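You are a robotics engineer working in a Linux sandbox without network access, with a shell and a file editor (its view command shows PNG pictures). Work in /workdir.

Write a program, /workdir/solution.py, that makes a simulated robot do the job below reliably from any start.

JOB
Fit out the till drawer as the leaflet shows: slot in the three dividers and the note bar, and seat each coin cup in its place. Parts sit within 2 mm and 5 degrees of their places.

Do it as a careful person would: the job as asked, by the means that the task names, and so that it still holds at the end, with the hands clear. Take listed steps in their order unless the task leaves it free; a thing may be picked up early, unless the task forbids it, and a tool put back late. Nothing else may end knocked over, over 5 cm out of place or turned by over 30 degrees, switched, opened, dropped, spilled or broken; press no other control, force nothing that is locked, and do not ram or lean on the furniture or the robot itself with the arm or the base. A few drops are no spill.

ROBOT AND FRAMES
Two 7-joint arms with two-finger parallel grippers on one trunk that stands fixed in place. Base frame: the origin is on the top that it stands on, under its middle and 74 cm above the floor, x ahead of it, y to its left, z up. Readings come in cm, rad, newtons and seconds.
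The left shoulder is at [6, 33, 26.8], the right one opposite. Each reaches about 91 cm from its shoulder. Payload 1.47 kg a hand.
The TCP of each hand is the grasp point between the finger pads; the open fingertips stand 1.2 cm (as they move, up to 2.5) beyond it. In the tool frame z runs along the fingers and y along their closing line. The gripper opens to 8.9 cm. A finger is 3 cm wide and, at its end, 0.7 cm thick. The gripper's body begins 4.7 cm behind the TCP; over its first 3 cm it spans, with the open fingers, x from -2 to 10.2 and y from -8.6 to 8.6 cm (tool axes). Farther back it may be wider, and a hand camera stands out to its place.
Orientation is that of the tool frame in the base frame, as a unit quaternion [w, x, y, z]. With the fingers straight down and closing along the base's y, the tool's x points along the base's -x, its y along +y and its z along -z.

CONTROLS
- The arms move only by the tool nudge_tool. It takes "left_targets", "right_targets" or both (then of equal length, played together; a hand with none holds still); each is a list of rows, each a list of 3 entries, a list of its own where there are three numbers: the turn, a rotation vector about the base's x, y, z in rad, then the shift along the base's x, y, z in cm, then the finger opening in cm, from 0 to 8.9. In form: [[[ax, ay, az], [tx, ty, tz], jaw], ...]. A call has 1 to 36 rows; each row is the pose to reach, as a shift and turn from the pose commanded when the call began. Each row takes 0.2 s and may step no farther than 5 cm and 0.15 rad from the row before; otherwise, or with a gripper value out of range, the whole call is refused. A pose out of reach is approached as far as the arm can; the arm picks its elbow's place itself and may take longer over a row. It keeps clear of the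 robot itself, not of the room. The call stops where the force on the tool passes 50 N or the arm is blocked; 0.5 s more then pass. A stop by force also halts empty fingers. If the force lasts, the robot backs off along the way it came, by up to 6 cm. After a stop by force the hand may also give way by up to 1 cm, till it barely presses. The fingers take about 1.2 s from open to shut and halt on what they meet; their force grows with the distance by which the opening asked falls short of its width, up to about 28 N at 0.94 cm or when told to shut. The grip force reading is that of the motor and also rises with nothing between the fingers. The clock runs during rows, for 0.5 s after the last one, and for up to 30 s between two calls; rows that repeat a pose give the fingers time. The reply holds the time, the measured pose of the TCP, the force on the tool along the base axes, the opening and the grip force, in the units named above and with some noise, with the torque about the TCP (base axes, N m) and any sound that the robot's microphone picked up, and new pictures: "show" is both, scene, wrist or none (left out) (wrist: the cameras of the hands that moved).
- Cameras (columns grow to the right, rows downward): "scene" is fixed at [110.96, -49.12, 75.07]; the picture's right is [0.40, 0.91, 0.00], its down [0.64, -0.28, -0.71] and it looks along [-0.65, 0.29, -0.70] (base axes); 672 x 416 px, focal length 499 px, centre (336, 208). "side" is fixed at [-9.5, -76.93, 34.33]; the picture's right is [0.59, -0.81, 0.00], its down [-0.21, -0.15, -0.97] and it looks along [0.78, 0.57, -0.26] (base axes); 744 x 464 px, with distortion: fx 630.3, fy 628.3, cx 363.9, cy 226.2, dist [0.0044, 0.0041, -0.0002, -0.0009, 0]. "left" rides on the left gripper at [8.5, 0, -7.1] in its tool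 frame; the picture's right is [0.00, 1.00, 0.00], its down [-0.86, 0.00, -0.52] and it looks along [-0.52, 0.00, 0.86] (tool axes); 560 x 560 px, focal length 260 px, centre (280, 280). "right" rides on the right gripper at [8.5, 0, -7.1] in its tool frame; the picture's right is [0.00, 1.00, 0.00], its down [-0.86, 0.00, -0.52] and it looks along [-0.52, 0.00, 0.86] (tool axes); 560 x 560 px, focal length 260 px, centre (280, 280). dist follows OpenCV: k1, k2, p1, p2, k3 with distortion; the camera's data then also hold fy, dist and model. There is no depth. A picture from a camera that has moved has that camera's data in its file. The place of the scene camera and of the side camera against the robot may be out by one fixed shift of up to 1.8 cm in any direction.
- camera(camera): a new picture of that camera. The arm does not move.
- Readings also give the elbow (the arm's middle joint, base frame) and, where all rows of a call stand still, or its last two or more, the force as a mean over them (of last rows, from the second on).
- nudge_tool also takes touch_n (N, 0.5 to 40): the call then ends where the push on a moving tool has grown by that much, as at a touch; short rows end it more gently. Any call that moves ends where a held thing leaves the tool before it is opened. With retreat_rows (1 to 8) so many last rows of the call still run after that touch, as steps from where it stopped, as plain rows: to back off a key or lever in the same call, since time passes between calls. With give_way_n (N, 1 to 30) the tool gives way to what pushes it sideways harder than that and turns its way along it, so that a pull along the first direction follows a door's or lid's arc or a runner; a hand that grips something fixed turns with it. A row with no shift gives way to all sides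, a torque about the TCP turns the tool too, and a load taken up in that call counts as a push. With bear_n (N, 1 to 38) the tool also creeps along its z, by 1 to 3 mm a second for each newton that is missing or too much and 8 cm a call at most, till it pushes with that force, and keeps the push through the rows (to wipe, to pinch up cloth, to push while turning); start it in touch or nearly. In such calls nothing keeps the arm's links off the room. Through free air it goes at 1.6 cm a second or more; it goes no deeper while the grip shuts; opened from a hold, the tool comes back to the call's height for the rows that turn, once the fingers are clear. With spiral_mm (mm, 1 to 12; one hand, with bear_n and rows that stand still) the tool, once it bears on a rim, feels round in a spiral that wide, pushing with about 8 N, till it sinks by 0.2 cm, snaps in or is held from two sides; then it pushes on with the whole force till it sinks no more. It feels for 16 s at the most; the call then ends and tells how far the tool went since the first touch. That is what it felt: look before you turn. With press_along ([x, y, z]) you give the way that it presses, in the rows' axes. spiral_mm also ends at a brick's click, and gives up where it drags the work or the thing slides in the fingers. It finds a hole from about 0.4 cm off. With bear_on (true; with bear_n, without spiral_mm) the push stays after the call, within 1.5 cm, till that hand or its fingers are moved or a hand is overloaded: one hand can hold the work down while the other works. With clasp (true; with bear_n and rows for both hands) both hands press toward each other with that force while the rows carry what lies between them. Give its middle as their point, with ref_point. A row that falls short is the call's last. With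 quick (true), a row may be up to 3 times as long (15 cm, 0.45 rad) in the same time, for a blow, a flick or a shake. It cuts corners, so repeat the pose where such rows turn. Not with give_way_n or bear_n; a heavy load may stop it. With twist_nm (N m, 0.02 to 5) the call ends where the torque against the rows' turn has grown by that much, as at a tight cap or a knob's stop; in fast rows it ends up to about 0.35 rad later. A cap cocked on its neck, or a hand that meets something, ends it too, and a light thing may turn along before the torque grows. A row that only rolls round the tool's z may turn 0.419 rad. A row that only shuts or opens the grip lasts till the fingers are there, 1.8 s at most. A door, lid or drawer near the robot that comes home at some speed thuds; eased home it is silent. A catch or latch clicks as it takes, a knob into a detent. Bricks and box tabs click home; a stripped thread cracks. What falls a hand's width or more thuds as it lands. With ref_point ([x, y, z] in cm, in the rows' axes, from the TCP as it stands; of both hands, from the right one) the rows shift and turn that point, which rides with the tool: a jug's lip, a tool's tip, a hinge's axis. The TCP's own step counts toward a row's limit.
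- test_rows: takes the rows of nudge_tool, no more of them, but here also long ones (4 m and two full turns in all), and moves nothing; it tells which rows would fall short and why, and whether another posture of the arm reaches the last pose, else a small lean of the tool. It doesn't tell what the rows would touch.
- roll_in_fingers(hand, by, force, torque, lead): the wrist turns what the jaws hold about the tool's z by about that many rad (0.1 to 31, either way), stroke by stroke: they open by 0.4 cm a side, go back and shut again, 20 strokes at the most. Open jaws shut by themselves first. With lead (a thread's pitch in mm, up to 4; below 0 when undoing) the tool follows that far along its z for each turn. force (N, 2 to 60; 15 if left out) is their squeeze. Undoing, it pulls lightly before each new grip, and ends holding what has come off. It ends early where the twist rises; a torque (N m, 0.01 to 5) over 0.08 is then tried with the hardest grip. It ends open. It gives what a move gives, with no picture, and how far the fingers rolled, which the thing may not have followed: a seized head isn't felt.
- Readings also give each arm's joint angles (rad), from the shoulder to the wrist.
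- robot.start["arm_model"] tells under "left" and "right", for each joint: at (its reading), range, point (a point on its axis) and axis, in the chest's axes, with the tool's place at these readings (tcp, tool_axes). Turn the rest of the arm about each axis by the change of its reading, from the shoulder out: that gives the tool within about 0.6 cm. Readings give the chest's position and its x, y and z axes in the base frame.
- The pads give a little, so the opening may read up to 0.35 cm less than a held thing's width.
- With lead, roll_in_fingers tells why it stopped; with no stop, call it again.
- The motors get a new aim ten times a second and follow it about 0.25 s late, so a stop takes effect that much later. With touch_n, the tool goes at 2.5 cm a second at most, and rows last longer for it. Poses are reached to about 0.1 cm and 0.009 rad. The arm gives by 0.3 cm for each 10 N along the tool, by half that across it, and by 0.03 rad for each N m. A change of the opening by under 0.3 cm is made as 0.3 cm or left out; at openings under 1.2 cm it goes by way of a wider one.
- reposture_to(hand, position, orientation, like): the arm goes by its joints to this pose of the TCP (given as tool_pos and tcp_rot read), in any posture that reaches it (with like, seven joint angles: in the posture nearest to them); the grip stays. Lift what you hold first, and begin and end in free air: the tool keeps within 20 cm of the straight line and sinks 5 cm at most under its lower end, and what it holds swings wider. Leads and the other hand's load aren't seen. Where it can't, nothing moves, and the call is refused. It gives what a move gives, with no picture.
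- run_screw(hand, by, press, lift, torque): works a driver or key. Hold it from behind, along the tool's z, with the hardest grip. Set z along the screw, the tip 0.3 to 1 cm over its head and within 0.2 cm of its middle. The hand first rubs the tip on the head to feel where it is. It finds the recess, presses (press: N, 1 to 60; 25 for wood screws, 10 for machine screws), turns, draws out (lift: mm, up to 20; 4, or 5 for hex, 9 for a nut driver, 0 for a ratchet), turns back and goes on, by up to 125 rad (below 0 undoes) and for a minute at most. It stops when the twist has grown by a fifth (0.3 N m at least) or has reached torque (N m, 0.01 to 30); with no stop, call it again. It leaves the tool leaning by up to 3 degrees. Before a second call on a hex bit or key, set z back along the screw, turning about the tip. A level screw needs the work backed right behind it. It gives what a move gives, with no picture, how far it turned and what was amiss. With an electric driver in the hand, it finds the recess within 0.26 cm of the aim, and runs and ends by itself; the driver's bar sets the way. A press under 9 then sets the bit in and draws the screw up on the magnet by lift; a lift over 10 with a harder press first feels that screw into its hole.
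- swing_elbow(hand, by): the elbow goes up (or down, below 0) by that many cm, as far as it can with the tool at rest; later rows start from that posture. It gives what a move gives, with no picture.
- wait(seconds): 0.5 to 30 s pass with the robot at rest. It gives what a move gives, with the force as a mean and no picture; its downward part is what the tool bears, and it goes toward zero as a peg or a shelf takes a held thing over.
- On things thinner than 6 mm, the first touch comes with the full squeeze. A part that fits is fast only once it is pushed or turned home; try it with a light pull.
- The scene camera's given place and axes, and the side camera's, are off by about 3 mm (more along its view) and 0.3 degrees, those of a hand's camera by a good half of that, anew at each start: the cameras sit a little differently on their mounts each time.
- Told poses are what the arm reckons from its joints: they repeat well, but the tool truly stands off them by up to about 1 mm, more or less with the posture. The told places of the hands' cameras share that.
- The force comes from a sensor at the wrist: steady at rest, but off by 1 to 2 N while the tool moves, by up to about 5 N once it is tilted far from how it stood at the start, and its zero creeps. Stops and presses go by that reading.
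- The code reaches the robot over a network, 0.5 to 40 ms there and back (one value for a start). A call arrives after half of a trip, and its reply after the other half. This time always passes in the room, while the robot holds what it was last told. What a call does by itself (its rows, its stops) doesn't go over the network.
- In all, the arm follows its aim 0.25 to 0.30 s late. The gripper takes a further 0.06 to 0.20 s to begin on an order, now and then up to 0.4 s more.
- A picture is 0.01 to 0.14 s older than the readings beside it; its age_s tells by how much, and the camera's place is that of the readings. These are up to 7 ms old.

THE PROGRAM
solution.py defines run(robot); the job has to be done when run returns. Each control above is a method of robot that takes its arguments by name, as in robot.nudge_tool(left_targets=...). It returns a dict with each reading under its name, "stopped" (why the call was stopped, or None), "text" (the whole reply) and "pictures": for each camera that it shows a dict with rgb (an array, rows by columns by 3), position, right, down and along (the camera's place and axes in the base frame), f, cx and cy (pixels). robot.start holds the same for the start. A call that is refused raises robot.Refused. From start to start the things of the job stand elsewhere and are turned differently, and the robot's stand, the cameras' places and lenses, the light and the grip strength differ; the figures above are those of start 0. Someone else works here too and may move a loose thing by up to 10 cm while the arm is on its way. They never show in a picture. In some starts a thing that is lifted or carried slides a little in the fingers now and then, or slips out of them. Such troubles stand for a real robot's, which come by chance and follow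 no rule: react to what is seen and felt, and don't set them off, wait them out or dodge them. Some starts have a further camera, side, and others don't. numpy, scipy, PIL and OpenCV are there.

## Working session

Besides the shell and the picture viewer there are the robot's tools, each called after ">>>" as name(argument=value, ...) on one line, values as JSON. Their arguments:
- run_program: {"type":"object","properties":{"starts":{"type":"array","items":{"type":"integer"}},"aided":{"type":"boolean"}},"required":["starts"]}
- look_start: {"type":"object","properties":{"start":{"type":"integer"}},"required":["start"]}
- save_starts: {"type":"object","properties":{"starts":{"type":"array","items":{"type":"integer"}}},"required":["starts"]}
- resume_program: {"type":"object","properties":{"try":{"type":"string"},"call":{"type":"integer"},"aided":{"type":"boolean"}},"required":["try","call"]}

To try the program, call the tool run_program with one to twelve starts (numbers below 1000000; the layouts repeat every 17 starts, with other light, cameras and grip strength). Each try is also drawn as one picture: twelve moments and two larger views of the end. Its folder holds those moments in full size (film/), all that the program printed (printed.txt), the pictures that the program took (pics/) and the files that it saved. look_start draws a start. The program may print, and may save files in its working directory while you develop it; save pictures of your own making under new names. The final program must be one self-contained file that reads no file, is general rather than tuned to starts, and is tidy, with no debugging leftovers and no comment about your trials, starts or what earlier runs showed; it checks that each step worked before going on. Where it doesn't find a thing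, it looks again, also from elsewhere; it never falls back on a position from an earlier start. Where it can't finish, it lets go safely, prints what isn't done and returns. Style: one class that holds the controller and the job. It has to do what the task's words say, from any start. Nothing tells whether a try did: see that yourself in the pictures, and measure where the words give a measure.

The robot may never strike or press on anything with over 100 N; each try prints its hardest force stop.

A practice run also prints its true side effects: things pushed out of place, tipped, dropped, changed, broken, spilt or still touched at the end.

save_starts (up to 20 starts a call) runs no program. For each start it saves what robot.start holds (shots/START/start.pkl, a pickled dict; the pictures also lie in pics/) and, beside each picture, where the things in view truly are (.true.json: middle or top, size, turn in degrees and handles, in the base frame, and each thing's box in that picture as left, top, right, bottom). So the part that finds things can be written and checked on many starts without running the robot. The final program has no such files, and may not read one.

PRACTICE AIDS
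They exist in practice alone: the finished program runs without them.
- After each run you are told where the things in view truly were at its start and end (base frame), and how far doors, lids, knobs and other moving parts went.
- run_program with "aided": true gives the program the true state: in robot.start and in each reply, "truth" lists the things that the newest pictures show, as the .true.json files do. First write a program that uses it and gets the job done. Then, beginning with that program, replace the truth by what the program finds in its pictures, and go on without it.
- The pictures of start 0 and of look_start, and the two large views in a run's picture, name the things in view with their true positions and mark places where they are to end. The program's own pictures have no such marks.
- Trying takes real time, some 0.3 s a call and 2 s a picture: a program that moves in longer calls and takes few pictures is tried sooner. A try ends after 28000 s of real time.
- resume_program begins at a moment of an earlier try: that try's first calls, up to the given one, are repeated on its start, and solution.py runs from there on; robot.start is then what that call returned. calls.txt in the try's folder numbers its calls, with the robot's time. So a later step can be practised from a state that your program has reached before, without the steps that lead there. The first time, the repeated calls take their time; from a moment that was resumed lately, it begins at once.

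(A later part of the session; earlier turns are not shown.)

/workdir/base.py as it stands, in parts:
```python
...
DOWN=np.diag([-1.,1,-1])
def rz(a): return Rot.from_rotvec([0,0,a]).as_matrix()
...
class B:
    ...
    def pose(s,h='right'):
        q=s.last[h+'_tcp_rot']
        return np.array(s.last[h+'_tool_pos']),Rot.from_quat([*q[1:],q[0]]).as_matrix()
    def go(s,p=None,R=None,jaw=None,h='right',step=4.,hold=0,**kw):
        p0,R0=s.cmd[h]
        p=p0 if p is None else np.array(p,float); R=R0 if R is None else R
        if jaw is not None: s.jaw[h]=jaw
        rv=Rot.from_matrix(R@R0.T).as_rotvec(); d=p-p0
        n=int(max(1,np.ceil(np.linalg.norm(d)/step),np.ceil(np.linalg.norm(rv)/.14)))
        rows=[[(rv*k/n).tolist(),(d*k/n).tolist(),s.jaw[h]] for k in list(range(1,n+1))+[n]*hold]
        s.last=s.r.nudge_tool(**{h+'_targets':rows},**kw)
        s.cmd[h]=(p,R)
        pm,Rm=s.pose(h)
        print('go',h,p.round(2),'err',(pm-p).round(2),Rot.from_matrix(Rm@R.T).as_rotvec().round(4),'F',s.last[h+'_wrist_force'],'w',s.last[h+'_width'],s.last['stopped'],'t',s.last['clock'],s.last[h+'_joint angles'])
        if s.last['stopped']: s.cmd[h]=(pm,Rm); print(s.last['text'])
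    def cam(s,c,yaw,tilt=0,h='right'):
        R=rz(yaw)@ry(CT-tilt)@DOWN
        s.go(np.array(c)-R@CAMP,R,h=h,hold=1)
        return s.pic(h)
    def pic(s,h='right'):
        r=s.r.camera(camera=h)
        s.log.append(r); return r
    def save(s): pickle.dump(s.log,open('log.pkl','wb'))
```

View /workdir/v/b.jpg

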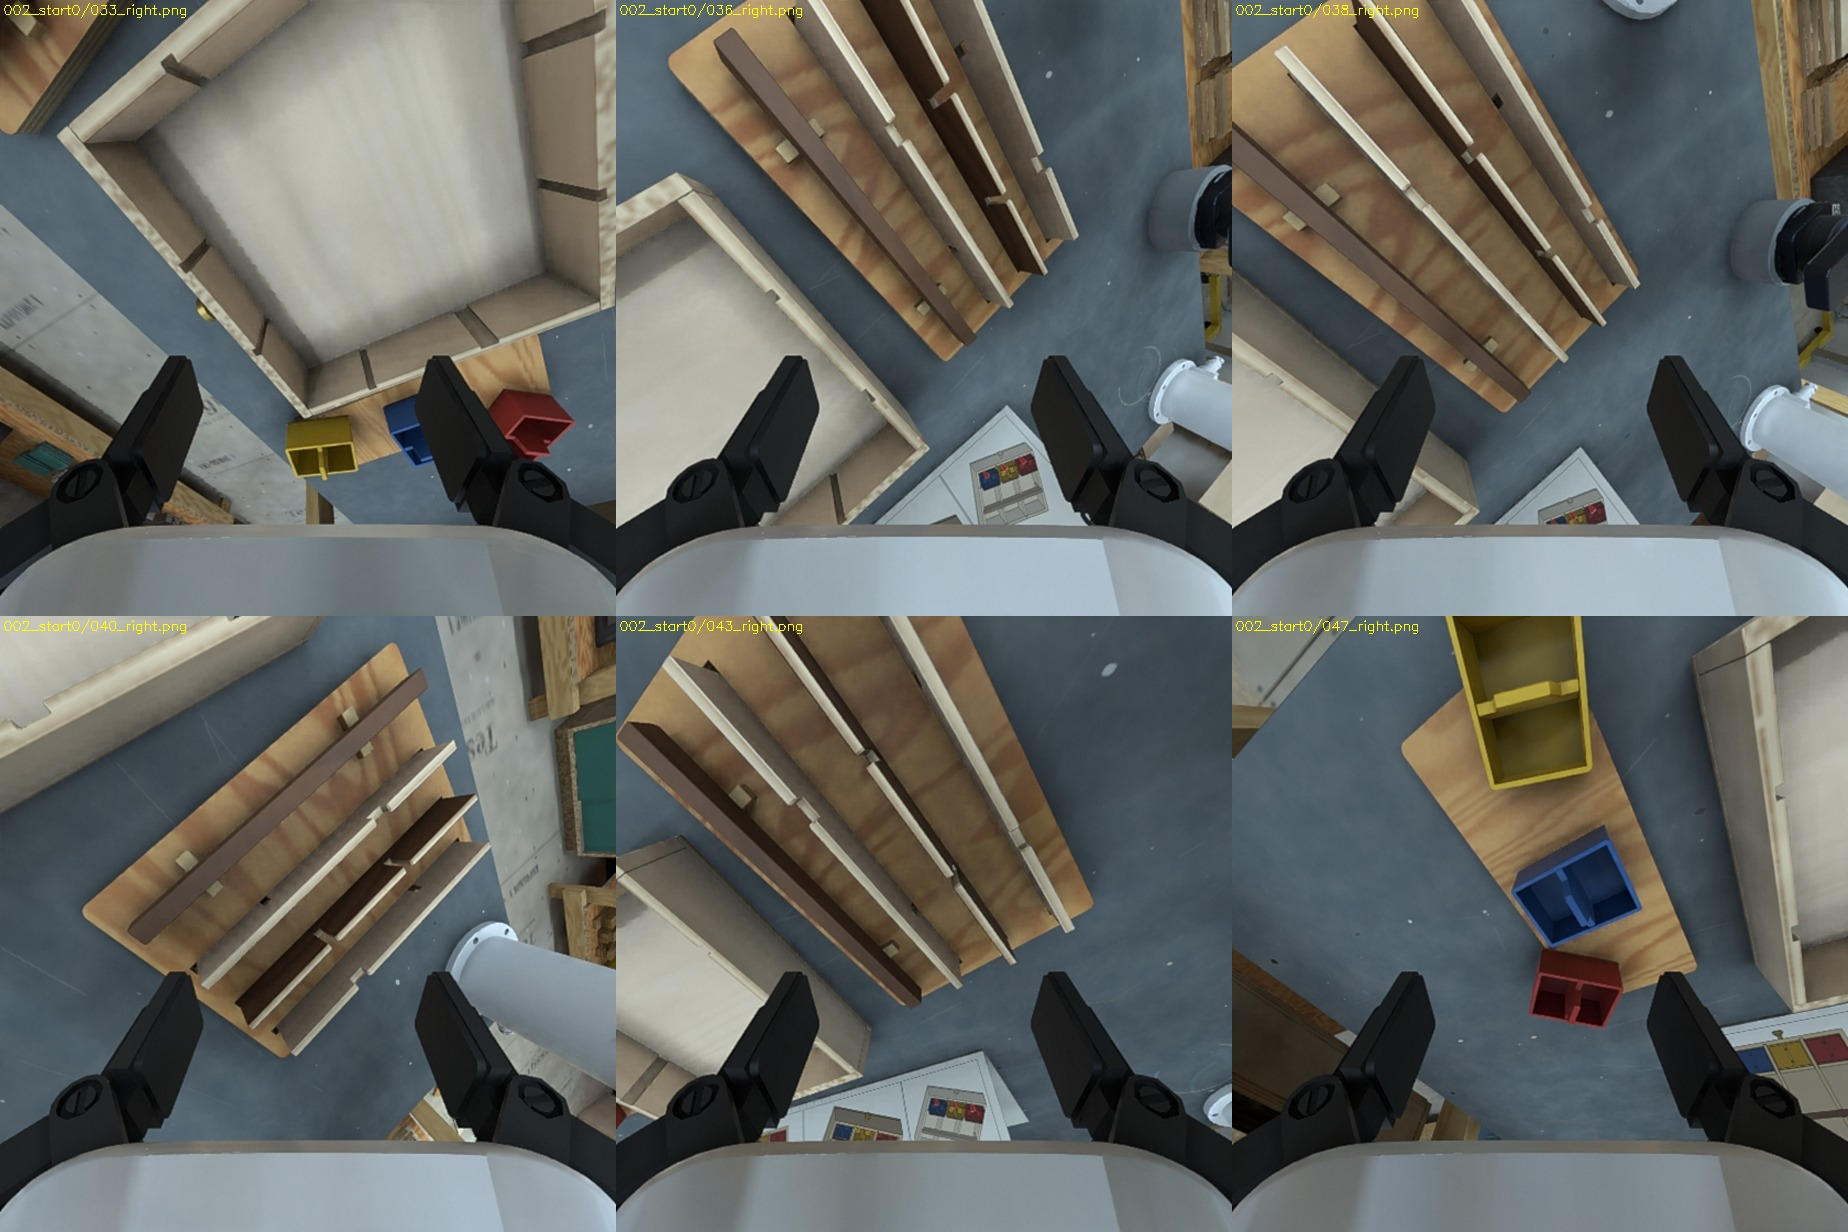

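```bash
cd /workdir; cat > tl.py <<'E'
import numpy as np, cv2, json
def load(f):
    j=json.load(open(f.replace('.png','.json')))
    p={k:(np.array(v) if isinstance(v,list) else v) for k,v in j.items()}
    p['rgb']=cv2.imread(f)[:,:,::-1].copy(); return p
def proj(p,P):
    d=P-p['position']; z=d@p['along']
    return np.stack([p['cx']+p['f']*(d@p['right'])/z-.5,p['cy']+p.get('fy',p['f'])*(d@p['down'])/z-.5],-1)
def rect(p,o,u,v,ur,vr,s,grid=1):
    U,V=np.meshgrid(np.arange(ur[0],ur[1],1/s),np.arange(vr[1],vr[0],-1/s))
    uv=proj(p,np.array(o)+U[...,None]*np.array(u)+V[...,None]*np.array(v)).astype(np.float32)
    im=cv2.remap(p['rgb'][:,:,::-1].copy(),uv[...,0],uv[...,1],cv2.INTER_CUBIC)
    if grid:
        for a in np.arange(np.ceil(ur[0]),ur[1],grid):
            x=int(round((a-ur[0])*s)); cv2.putText(im,f'{a:g}',(x-6,12),0,.4,(0,255,255),1)
            for b in np.arange(np.ceil(vr[0]),vr[1],grid):
                y=int(round((vr[1]-b)*s)); cv2.drawMarker(im,(x,y),(0,0,255),cv2.MARKER_CROSS,5)
        for b in np.arange(np.ceil(vr[0]),vr[1],grid):
            cv2.putText(im,f'{b:g}',(0,int((vr[1]-b)*s)+4),0,.4,(0,255,255),1)
    return im
def ax(deg):
    a=np.radians(deg); return np.array([np.cos(a),np.sin(a),0]),np.array([-np.sin(a),np.cos(a),0])
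E
python3 -c "
from tl import *
P='runs/002_start0/pics/%03d_right.png'
u,v=ax(-1)
cv2.imwrite('v/a.jpg',rect(load(P%8),[54.9,-18,5.6],u,v,(-14,14),(-15,15),45))
"
```

```text
(no output)
```

View /workdir/v/a.jpg

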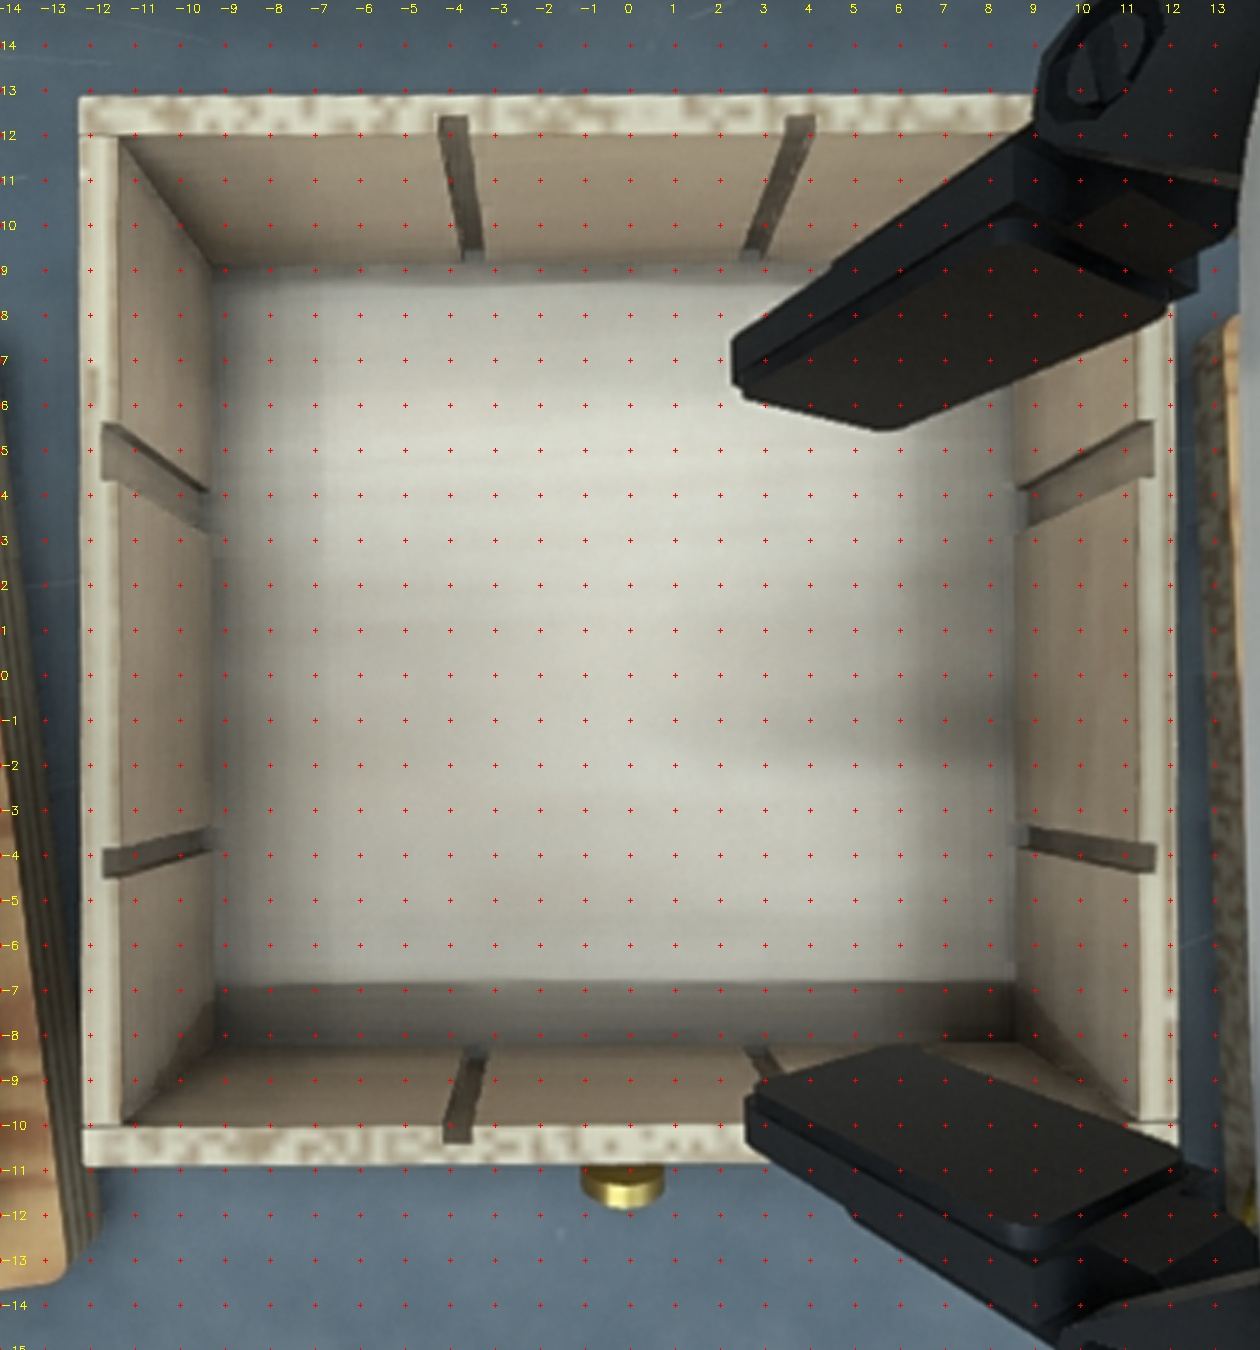

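```bash
cd /workdir
python3 -c "
from tl import *
P='runs/002_start0/pics/%03d_right.png'
u,v=ax(96); z=[0,0,1]
a=[rect(load(P%36),[22.7,-22.2,0]-v*.3,u,z,(-13,13),(0,6),55),
rect(load(P%36),[27,-21.8,0]-v*.3,u,z,(-13,13),(0,6),55),
rect(load(P%40),[27,-21.8,0]-v*.3,u,z,(-13,13),(0,6),55),
rect(load(P%43),[27,-21.8,5.1],u,v,(-13,13),(-5.5,5.5),55)]
cv2.imwrite('v/a.jpg',np.vstack(a))
u,v=ax(71)
a=[rect(load(P%47),[75.1,-31.6,h],u,v,(-5,5),(-4,4),60) for h in (4.8,6.0)]
u,v=ax(1)
b=[rect(load(P%47),[77.8,-21,4.8],u,v,(-5,5),(-4,4),60), rect(load(P%13),[77.5,-21,0],v,z,(-5,5),(0,8),60)]
cv2.imwrite('v/b.jpg',np.vstack([np.hstack(a),np.hstack(b)]))
"
```

```text
(no output)
```

View /workdir/v/a.jpg

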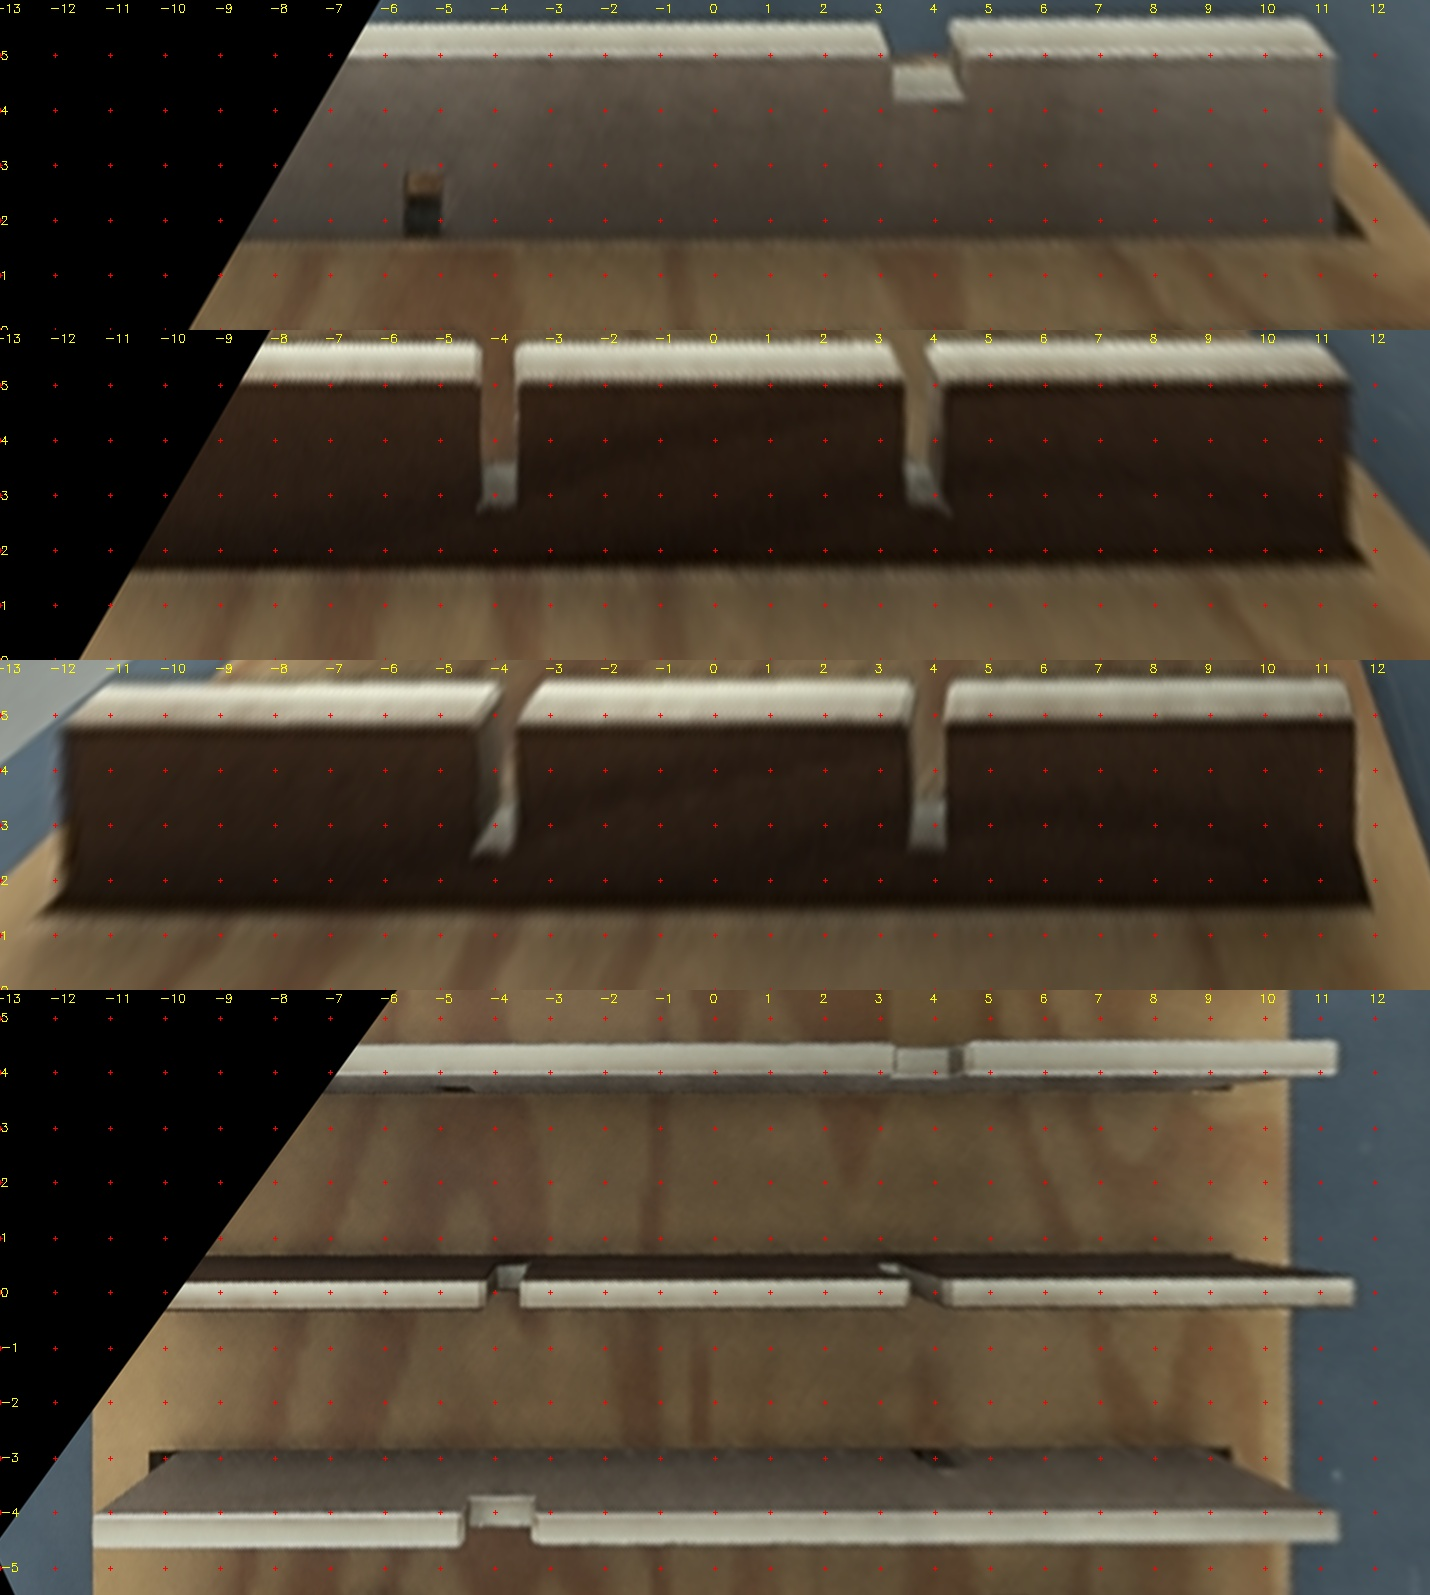

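View /workdir/v/b.jpg

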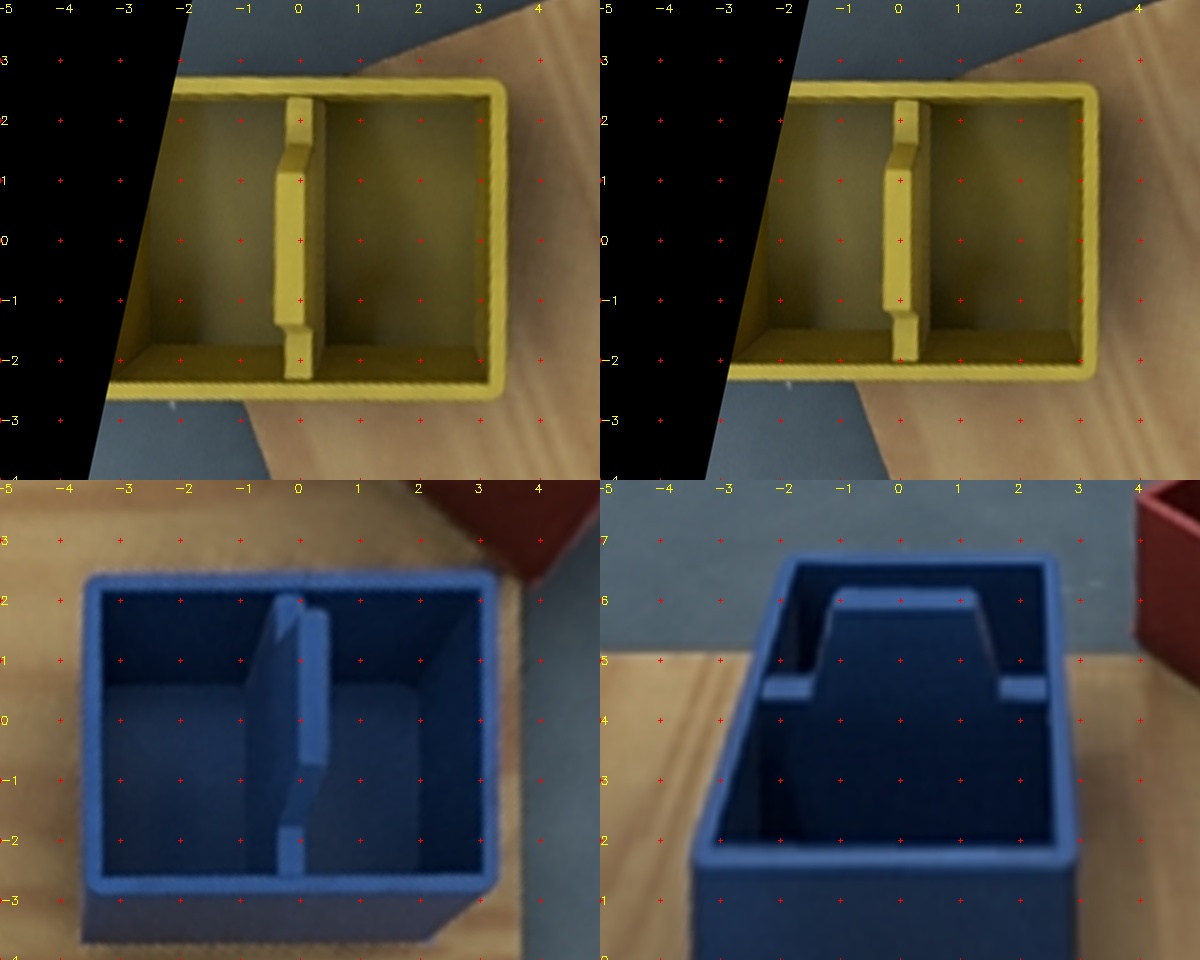

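```bash
cd /workdir
python3 -c "
import pickle,glob,numpy as np
from scipy.spatial.transform import Rotation as Rot
for s in sorted(int(p.split('/')[1]) for p in glob.glob('shots/*')):
    st=pickle.load(open(f'shots/{s}/start.pkl','rb'))
    q=st['right_tcp_rot'];R=Rot.from_quat([*q[1:],q[0]]).as_matrix();c=st['pictures']['right']
    print(s,st['right_joint angles'],q,st['left_joint angles'],st['left_tcp_rot'],((c['position']-st['right_tool_pos'])@R).round(2),(c['along']@R).round(3),c['f'],c['rgb'].shape[:2],[k for k in c if k in('dist','fy')])
"
sed -i "s/if s.last\['stopped'\]: s.cmd/if s.last['stopped'] or np.linalg.norm(pm-p)>.5 or Rot.from_matrix(Rm@R.T).magnitude()>.02: s.cmd/" base.py
cat base.py > solution.py; cat >> solution.py <<'E'
def quat(R):
    q=Rot.from_matrix(R).as_quat(); return [q[3],*q[:3]]
def run(robot):
    b=B(robot); d=np.radians
    p,R=b.cmd['left']
    b.go([p[0],p[1],38],h='left')
    b.go([35,30,38],h='left')
    R=rz(np.pi)@DOWN
    b.last=robot.reposture_to(hand='right',position=[48,-30,32],orientation=quat(R),like=[0,0,0,1.7,0,1.4,0])
    print(b.last['text']); b.cmd['right']=b.pose()
    r=robot.test_rows(right_targets=[[[0,0,0],[20,10,-20],3],[[0,0,0],[34,18,-27],3]]); print(r)
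    r=robot.test_rows(right_targets=[[[0,0,0],[20,10,-20],3]]); print(r)
    r=robot.test_rows(right_targets=[[[0,0,2],[0,0,0],3],[[0,0,3.1],[0,-10,0],3]]); print(r)
    b.pic()
    b.go(jaw=0); b.pic()
    b.cam([66,-18,32],d(180),CT)
    b.cam([63,-17,22],d(180),CT)
    b.cam([55,-8,22],d(270),CT)
    b.cam([63,-17,22],d(180),CT)
    b.cam([55,-26,22],d(90),CT)
    b.cam([48,-24,22],d(45),CT)
    b.cam([64,-30,30],d(45),CT)
    b.cam([72,-30,24],d(90),CT)
    b.go(jaw=2.4)
    b.cam([29,-30,26],d(90),CT)
    b.cam([38,-21,24],d(180),CT)
    R=rz(d(96))@DOWN
    b.go([27,-21.8,10],R,hold=1); b.pic()
    b.go([27,-21.8,4.3],R,hold=1,step=1); b.pic()
    b.go(jaw=0); print(b.last['text']); b.pic(); b.pic('scene'); b.pic('side')
    b.go([27,-21.8,5.3],R,hold=1,step=.5)
    b.go([27,-21.8,11],R,hold=1,step=1); b.pic()
    b.go([54.8,-22.2,10.3],rz(d(179))@DOWN,hold=2); print(b.last['text']); b.pic(); b.pic('scene'); b.pic('side')
    for i in range(3): b.go()
    b.go([54.83,-22.2,10.3])
    b.go([54.83,-22.17,10.3])
    b.go([54.8,-20,8.3],touch_n=3,step=.25); b.pic()
    b.go()
    b.go([54.8,-20,12])
    b.go([54.8,-17,11],rz(d(89))@DOWN,hold=2); b.pic()
    b.save()
E
```

```text
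0 [-1.311, -0.361, 0.888, 2.142, 0.293, 1.248, 2.59] [0.0, -0.001, 1.0, 0.0] [0.757, 0.037, 0.077, 1.777, -0.003, 1.328, -2.306] [0.0, -0.001, 1.0, 0.0] [ 8.46 -0.06 -6.96] [-0.517  0.001  0.856] 259.5 (560, 560) []
1 [-1.332, -0.375, 0.897, 2.115, 0.304, 1.279, 2.581] [0.0, 0.0, 1.0, -0.001] [0.442, 0.185, 0.3, 1.59, -0.056, 1.374, -2.393] [0.0, -0.001, 1.0, 0.0] [ 8.52  0.08 -6.95] [-0.518  0.003  0.856] 259.5 (560, 560) []
2 [-1.168, -0.368, 0.679, 2.211, 0.243, 1.232, 2.538] [0.0, 0.001, 1.0, 0.0] [0.429, 0.099, 0.237, 1.557, -0.026, 1.487, -2.475] [0.001, 0.001, 1.0, 0.001] [ 8.5  -0.06 -6.96] [-0.517  0.001  0.856] 259.5 (560, 560) []
3 [-0.923, -0.524, 0.394, 2.11, 0.194, 1.524, 2.555] [0.0, 0.0, 1.0, 0.0] [0.546, 0.183, 0.182, 1.473, -0.033, 1.487, -2.416] [0.0, 0.0, 1.0, 0.0] [ 8.52  0.01 -7.01] [-0.517  0.001  0.856] 259.5 (560, 560) []
4 [-1.312, -0.361, 0.89, 2.138, 0.295, 1.251, 2.592] [0.0, -0.001, 1.0, 0.0] [0.438, 0.138, 0.251, 1.791, -0.037, 1.215, -2.44] [0.001, 0.0, 1.0, -0.001] [ 8.43  0.01 -6.96] [-0.517 -0.001  0.856] 259.5 (560, 560) []
5 [1.227, -0.927, -0.675, 2.255, -0.525, 1.677, -2.424] [-0.002, 0.0, 1.0, 0.0] [0.571, 0.161, 0.136, 1.714, -0.023, 1.269, -2.431] [0.0, 0.0, 1.0, 0.0] [ 8.57  0.04 -6.96] [-0.519  0.     0.855] 259.5 (560, 560) []
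6 [-1.112, -0.574, 0.546, 2.377, 0.302, 1.285, 2.414] [0.0, 0.0, 1.0, 0.003] [0.464, 0.117, 0.216, 1.555, -0.026, 1.473, -2.461] [0.0, 0.0, 1.0, 0.001] [ 8.59  0.   -6.92] [-0.517 -0.003  0.856] 259.5 (560, 560) []
7 [-1.026, -0.613, 0.553, 2.136, 0.307, 1.545, 2.574] [0.0, 0.0, 1.0, -0.001] [0.757, 0.037, 0.075, 1.712, -0.003, 1.393, -2.307] [0.001, -0.001, 1.0, 0.0] [ 8.45 -0.   -6.97] [-0.517  0.     0.856] 259.5 (560, 560) []
9 [-0.862, -0.639, 0.466, 2.283, 0.274, 1.449, 2.628] [0.0, 0.0, 1.0, 0.0] [0.487, 0.119, 0.195, 1.712, -0.024, 1.312, -2.456] [0.0, 0.0, 1.0, 0.0] [ 8.52  0.05 -7.  ] [-0.518 -0.001  0.855] 259.5 (560, 560) []
10 [-0.695, 0.705, 1.018, 1.408, -0.599, 1.356, -2.801] [-0.001, 0.001, 1.0, 0.001] [0.449, 0.103, 0.22, 1.588, -0.023, 1.452, -2.471] [0.0, 0.0, 1.0, 0.0] [ 8.57 -0.03 -6.93] [-0.519 -0.     0.855] 259.5 (560, 560) []
11 [-1.232, -0.374, 0.782, 2.217, 0.279, 1.21, 2.555] [0.001, 0.0, 1.0, 0.0] [0.244, 0.295, 0.433, 1.527, -0.126, 1.349, -2.452] [0.0, -0.001, 1.0, 0.0] [ 8.47  0.05 -6.96] [-0.516 -0.     0.857] 259.5 (560, 560) []
12 [-0.658, 0.667, 0.944, 1.414, -0.543, 1.332, -2.831] [0.001, 0.001, 1.0, 0.0] [0.452, 0.148, 0.258, 1.611, -0.038, 1.388, -2.428] [0.0, 0.001, 1.0, 0.0] [ 8.53 -0.04 -6.98] [-0.515  0.     0.857] 259.5 (560, 560) []
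13 [-1.035, -0.531, 0.433, 2.232, 0.216, 1.401, 2.447] [0.001, 0.0, 1.0, 0.0] [0.443, 0.169, 0.286, 1.534, -0.049, 1.445, -2.41] [0.0, 0.0, 1.0, 0.001] [ 8.51 -0.07 -6.97] [-0.516 -0.001  0.857] 259.5 (560, 560) []
14 [-0.885, -0.698, 0.429, 2.264, 0.271, 1.532, 2.583] [0.0, -0.001, 1.0, 0.0] [0.534, 0.194, 0.206, 1.618, -0.04, 1.335, -2.395] [0.0, -0.001, 1.0, 0.0] [ 8.59  0.05 -6.93] [-0.519  0.     0.855] 259.5 (560, 560) []
15 [1.808, -0.541, -1.47, 1.723, -0.536, 1.494, -2.735] [-0.001, 0.002, 1.0, 0.002] [0.257, 0.283, 0.443, 1.459, -0.122, 1.428, -2.442] [0.0, 0.001, 1.0, 0.0] [ 8.44 -0.01 -6.96] [-0.517 -0.     0.856] 259.5 (560, 560) []
16 [-1.026, -0.565, 0.442, 2.121, 0.23, 1.543, 2.489] [0.0, 0.0, 1.0, 0.0] [0.702, 0.271, 0.063, 1.695, -0.017, 1.178, -2.372] [0.0, 0.0, 1.0, 0.0] [ 8.49 -0.06 -6.98] [-0.518 -0.     0.856] 259.5 (560, 560) []
17 [-1.075, -0.499, 0.62, 2.157, 0.286, 1.41, 2.578] [0.0, 0.0, 1.0, 0.0] [0.241, 0.255, 0.424, 1.407, -0.105, 1.501, -2.482] [0.0, -0.001, 1.0, 0.0] [ 8.55 -0.05 -6.96] [-0.518 -0.     0.855] 259.5 (560, 560) []
18 [-1.201, -0.394, 0.759, 2.018, 0.274, 1.422, 2.62] [0.001, 0.0, 1.0, 0.001] [0.305, 0.162, 0.335, 1.635, -0.056, 1.353, -2.494] [0.001, 0.0, 1.0, 0.001] [ 8.54 -0.07 -6.95] [-0.518  0.002  0.855] 259.5 (560, 560) []
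19 [-0.995, -0.134, 0.71, 2.077, 0.096, 1.169, 2.813] [0.0, -0.001, 1.0, 0.0] [0.401, 0.103, 0.267, 1.773, -0.03, 1.269, -2.466] [0.0, 0.0, 1.0, 0.0] [ 8.51 -0.09 -6.94] [-0.517 -0.001  0.856] 259.5 (560, 560) []
```

>>> run_program(starts=[0], aided=true)

```text
start 0: the program ran to its end; ended at 58 s after 56 calls; force stops 0; side effects: td long is still touched; picture: runs/003_start0/film.png
truly, at the start (base frame, cm): till drawer middle [54.9, -18.0, 2.8], turned -1.0 degrees; walnut coin divider middle [27.0, -21.8, 2.9], turned 96.0 degrees; birch note divider middle [22.7, -22.2, 2.9], turned 96.0 degrees; birch note divider middle [31.3, -21.3, 2.9], turned -84.0 degrees; walnut note bar middle [35.7, -20.8, 3.5], turned 96.0 degrees; red coin cup middle [82.4, -12.1, 3.6], turned -40.0 degrees; yellow coin cup middle [75.1, -31.6, 3.6], turned 71.0 degrees; blue coin cup middle [77.8, -21.0, 3.6], turned 1.0 degrees; till drawer leaflet middle [55.3, 13.0, 13.3], turned -3.0 degrees; divider parts board middle [29.2, -21.5, 1.3], turned 6.0 degrees
truly, at the end (base frame, cm): till drawer middle [54.9, -18.0, 2.8], turned -1.0 degrees; walnut coin divider middle [54.8, -16.9, 9.6], turned 89.0 degrees; birch note divider middle [22.7, -22.2, 2.9], turned 96.0 degrees; birch note divider middle [31.2, -21.3, 2.9], turned -84.0 degrees; walnut note bar middle [35.6, -20.8, 3.5], turned 96.0 degrees; red coin cup middle [82.4, -12.1, 3.6], turned -40.0 degrees; yellow coin cup middle [75.1, -31.6, 3.6], turned 71.0 degrees; blue coin cup middle [77.8, -21.0, 3.6], turned 1.0 degrees; coin cup board middle [77.8, -21.0, 0.6], turned 1.0 degrees; divider parts board middle [29.2, -21.5, 1.3], turned 6.0 degrees; till drawer leaflet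 middle [55.3, 13.0, 13.3], turned -3.0 degrees
35] F [0.2, 0.1, -0.2] w 0.6 None t 48.6 [0.29, 0.262, -0.073, 2.094, 0.026, 0.785, 0.215]
go right [ 54.8 -22.2  10.3] err [-0.01  0.01  0.04] [-0.     -0.002   0.0035] F [0.1, 0.3, 0.0] w 0.6 None t 49.3 [0.29, 0.262, -0.073, 2.094, 0.026, 0.785, 0.215]
go right [ 54.8 -22.2  10.3] err [-0.01  0.01  0.04] [-0.     -0.002   0.0035] F [0.1, 0.2, -0.2] w 0.6 None t 50.0 [0.29, 0.262, -0.073, 2.094, 0.026, 0.785, 0.215]
go right [ 54.83 -22.2   10.3 ] err [-0.04  0.01  0.04] [-0.     -0.002   0.0035] F [0.0, 0.4, -0.2] w 0.6 None t 50.7 [0.29, 0.262, -0.073, 2.094, 0.026, 0.785, 0.215]
go right [ 54.83 -22.17  10.3 ] err [-0.04 -0.02  0.03] [-0.     -0.002   0.0035] F [-0.3, 0.3, -0.1] w 0.6 None t 51.4 [0.29, 0.262, -0.073, 2.094, 0.026, 0.784, 0.215]
go right [ 54.8 -20.    8.3] err [-0.08 -1.08  0.98] [0.     0.002  0.0015] F [-0.4, 0.2, 0.4] w 0.6 stopped in row 8 (right hand): the force on the tool changed by as much as was asked; the commanded pose now lies on the row's line, as far along as the tool got t 53.6 [0.302, 0.288, -0.065, 2.093, 0.026, 0.763, 0.236]
clock: 53.6
left_tool_pos: [35.04, 29.92, 37.96]
left_tcp_rot: [0.0, -0.001, 1.0, 0.0]
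left_wrist_force: [0.0, -0.1, -0.3]
left_ft_torque: [0.01, 0.0, 0.01]
left_width: 8.88
left_grip_force: 0.0
left_joint angles: [0.527, -0.641, -0.271, 2.143, -0.161, 1.62, -2.84]
left_elbow: [-4.91, 41.0, 53.31]
right_tool_pos: [54.72, -21.08, 9.28]
right_tcp_rot: [0.0, 1.0, -0.008, -0.001]
right_wrist_force: [-0.4, 0.2, 0.4]
right_ft_torque: [-0.03, -0.02, 0.01]
right_width: 0.6
right_grip_force: 27.1
right_joint angles: [0.302, 0.288, -0.065, 2.093, 0.026, 0.763, 0.236]
right_elbow: [18.78, -29.3, 53.4]
right joints allow a turn about the tool's z of: [2.967, -3.491]
chest position: [-0.0, 0.01, 26.77]
chest axes: [[1.0, 0.0, 0.0], [0.0, 1.0, 0.0], [0.0, 0.0, 1.0]]
stopped in row 8 (right hand): the force on the tool changed by as much as was asked; the commanded pose now lies on the row's line, as far along as the tool got
go right [ 54.72 -21.08   9.28] err [ 0.03 -0.01  0.02] [-0.    -0.004  0.002] F [-0.1, 0.0, 0.3] w 0.6 None t 54.4 [0.304, 0.288, -0.065, 2.093, 0.026, 0.761, 0.237]
go right [ 54.8 -20.   12. ] err [ 0.03  0.02 -0.01] [-0.002 -0.002  0.002] F [0.0, 0.3, -0.4] w 0.6 None t 55.1 [0.318, 0.25, -0.059, 2.056, 0.017, 0.836, 0.262]
go right [ 54.8 -17.   11. ] err [0.01 0.   0.04] [ 0.0028 -0.      0.0019] F [0.2, 0.0, -0.1] w 0.6 None t 58.4 [0.529, 0.297, -0.223, 2.028, 0.091, 0.826, 1.84]
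```

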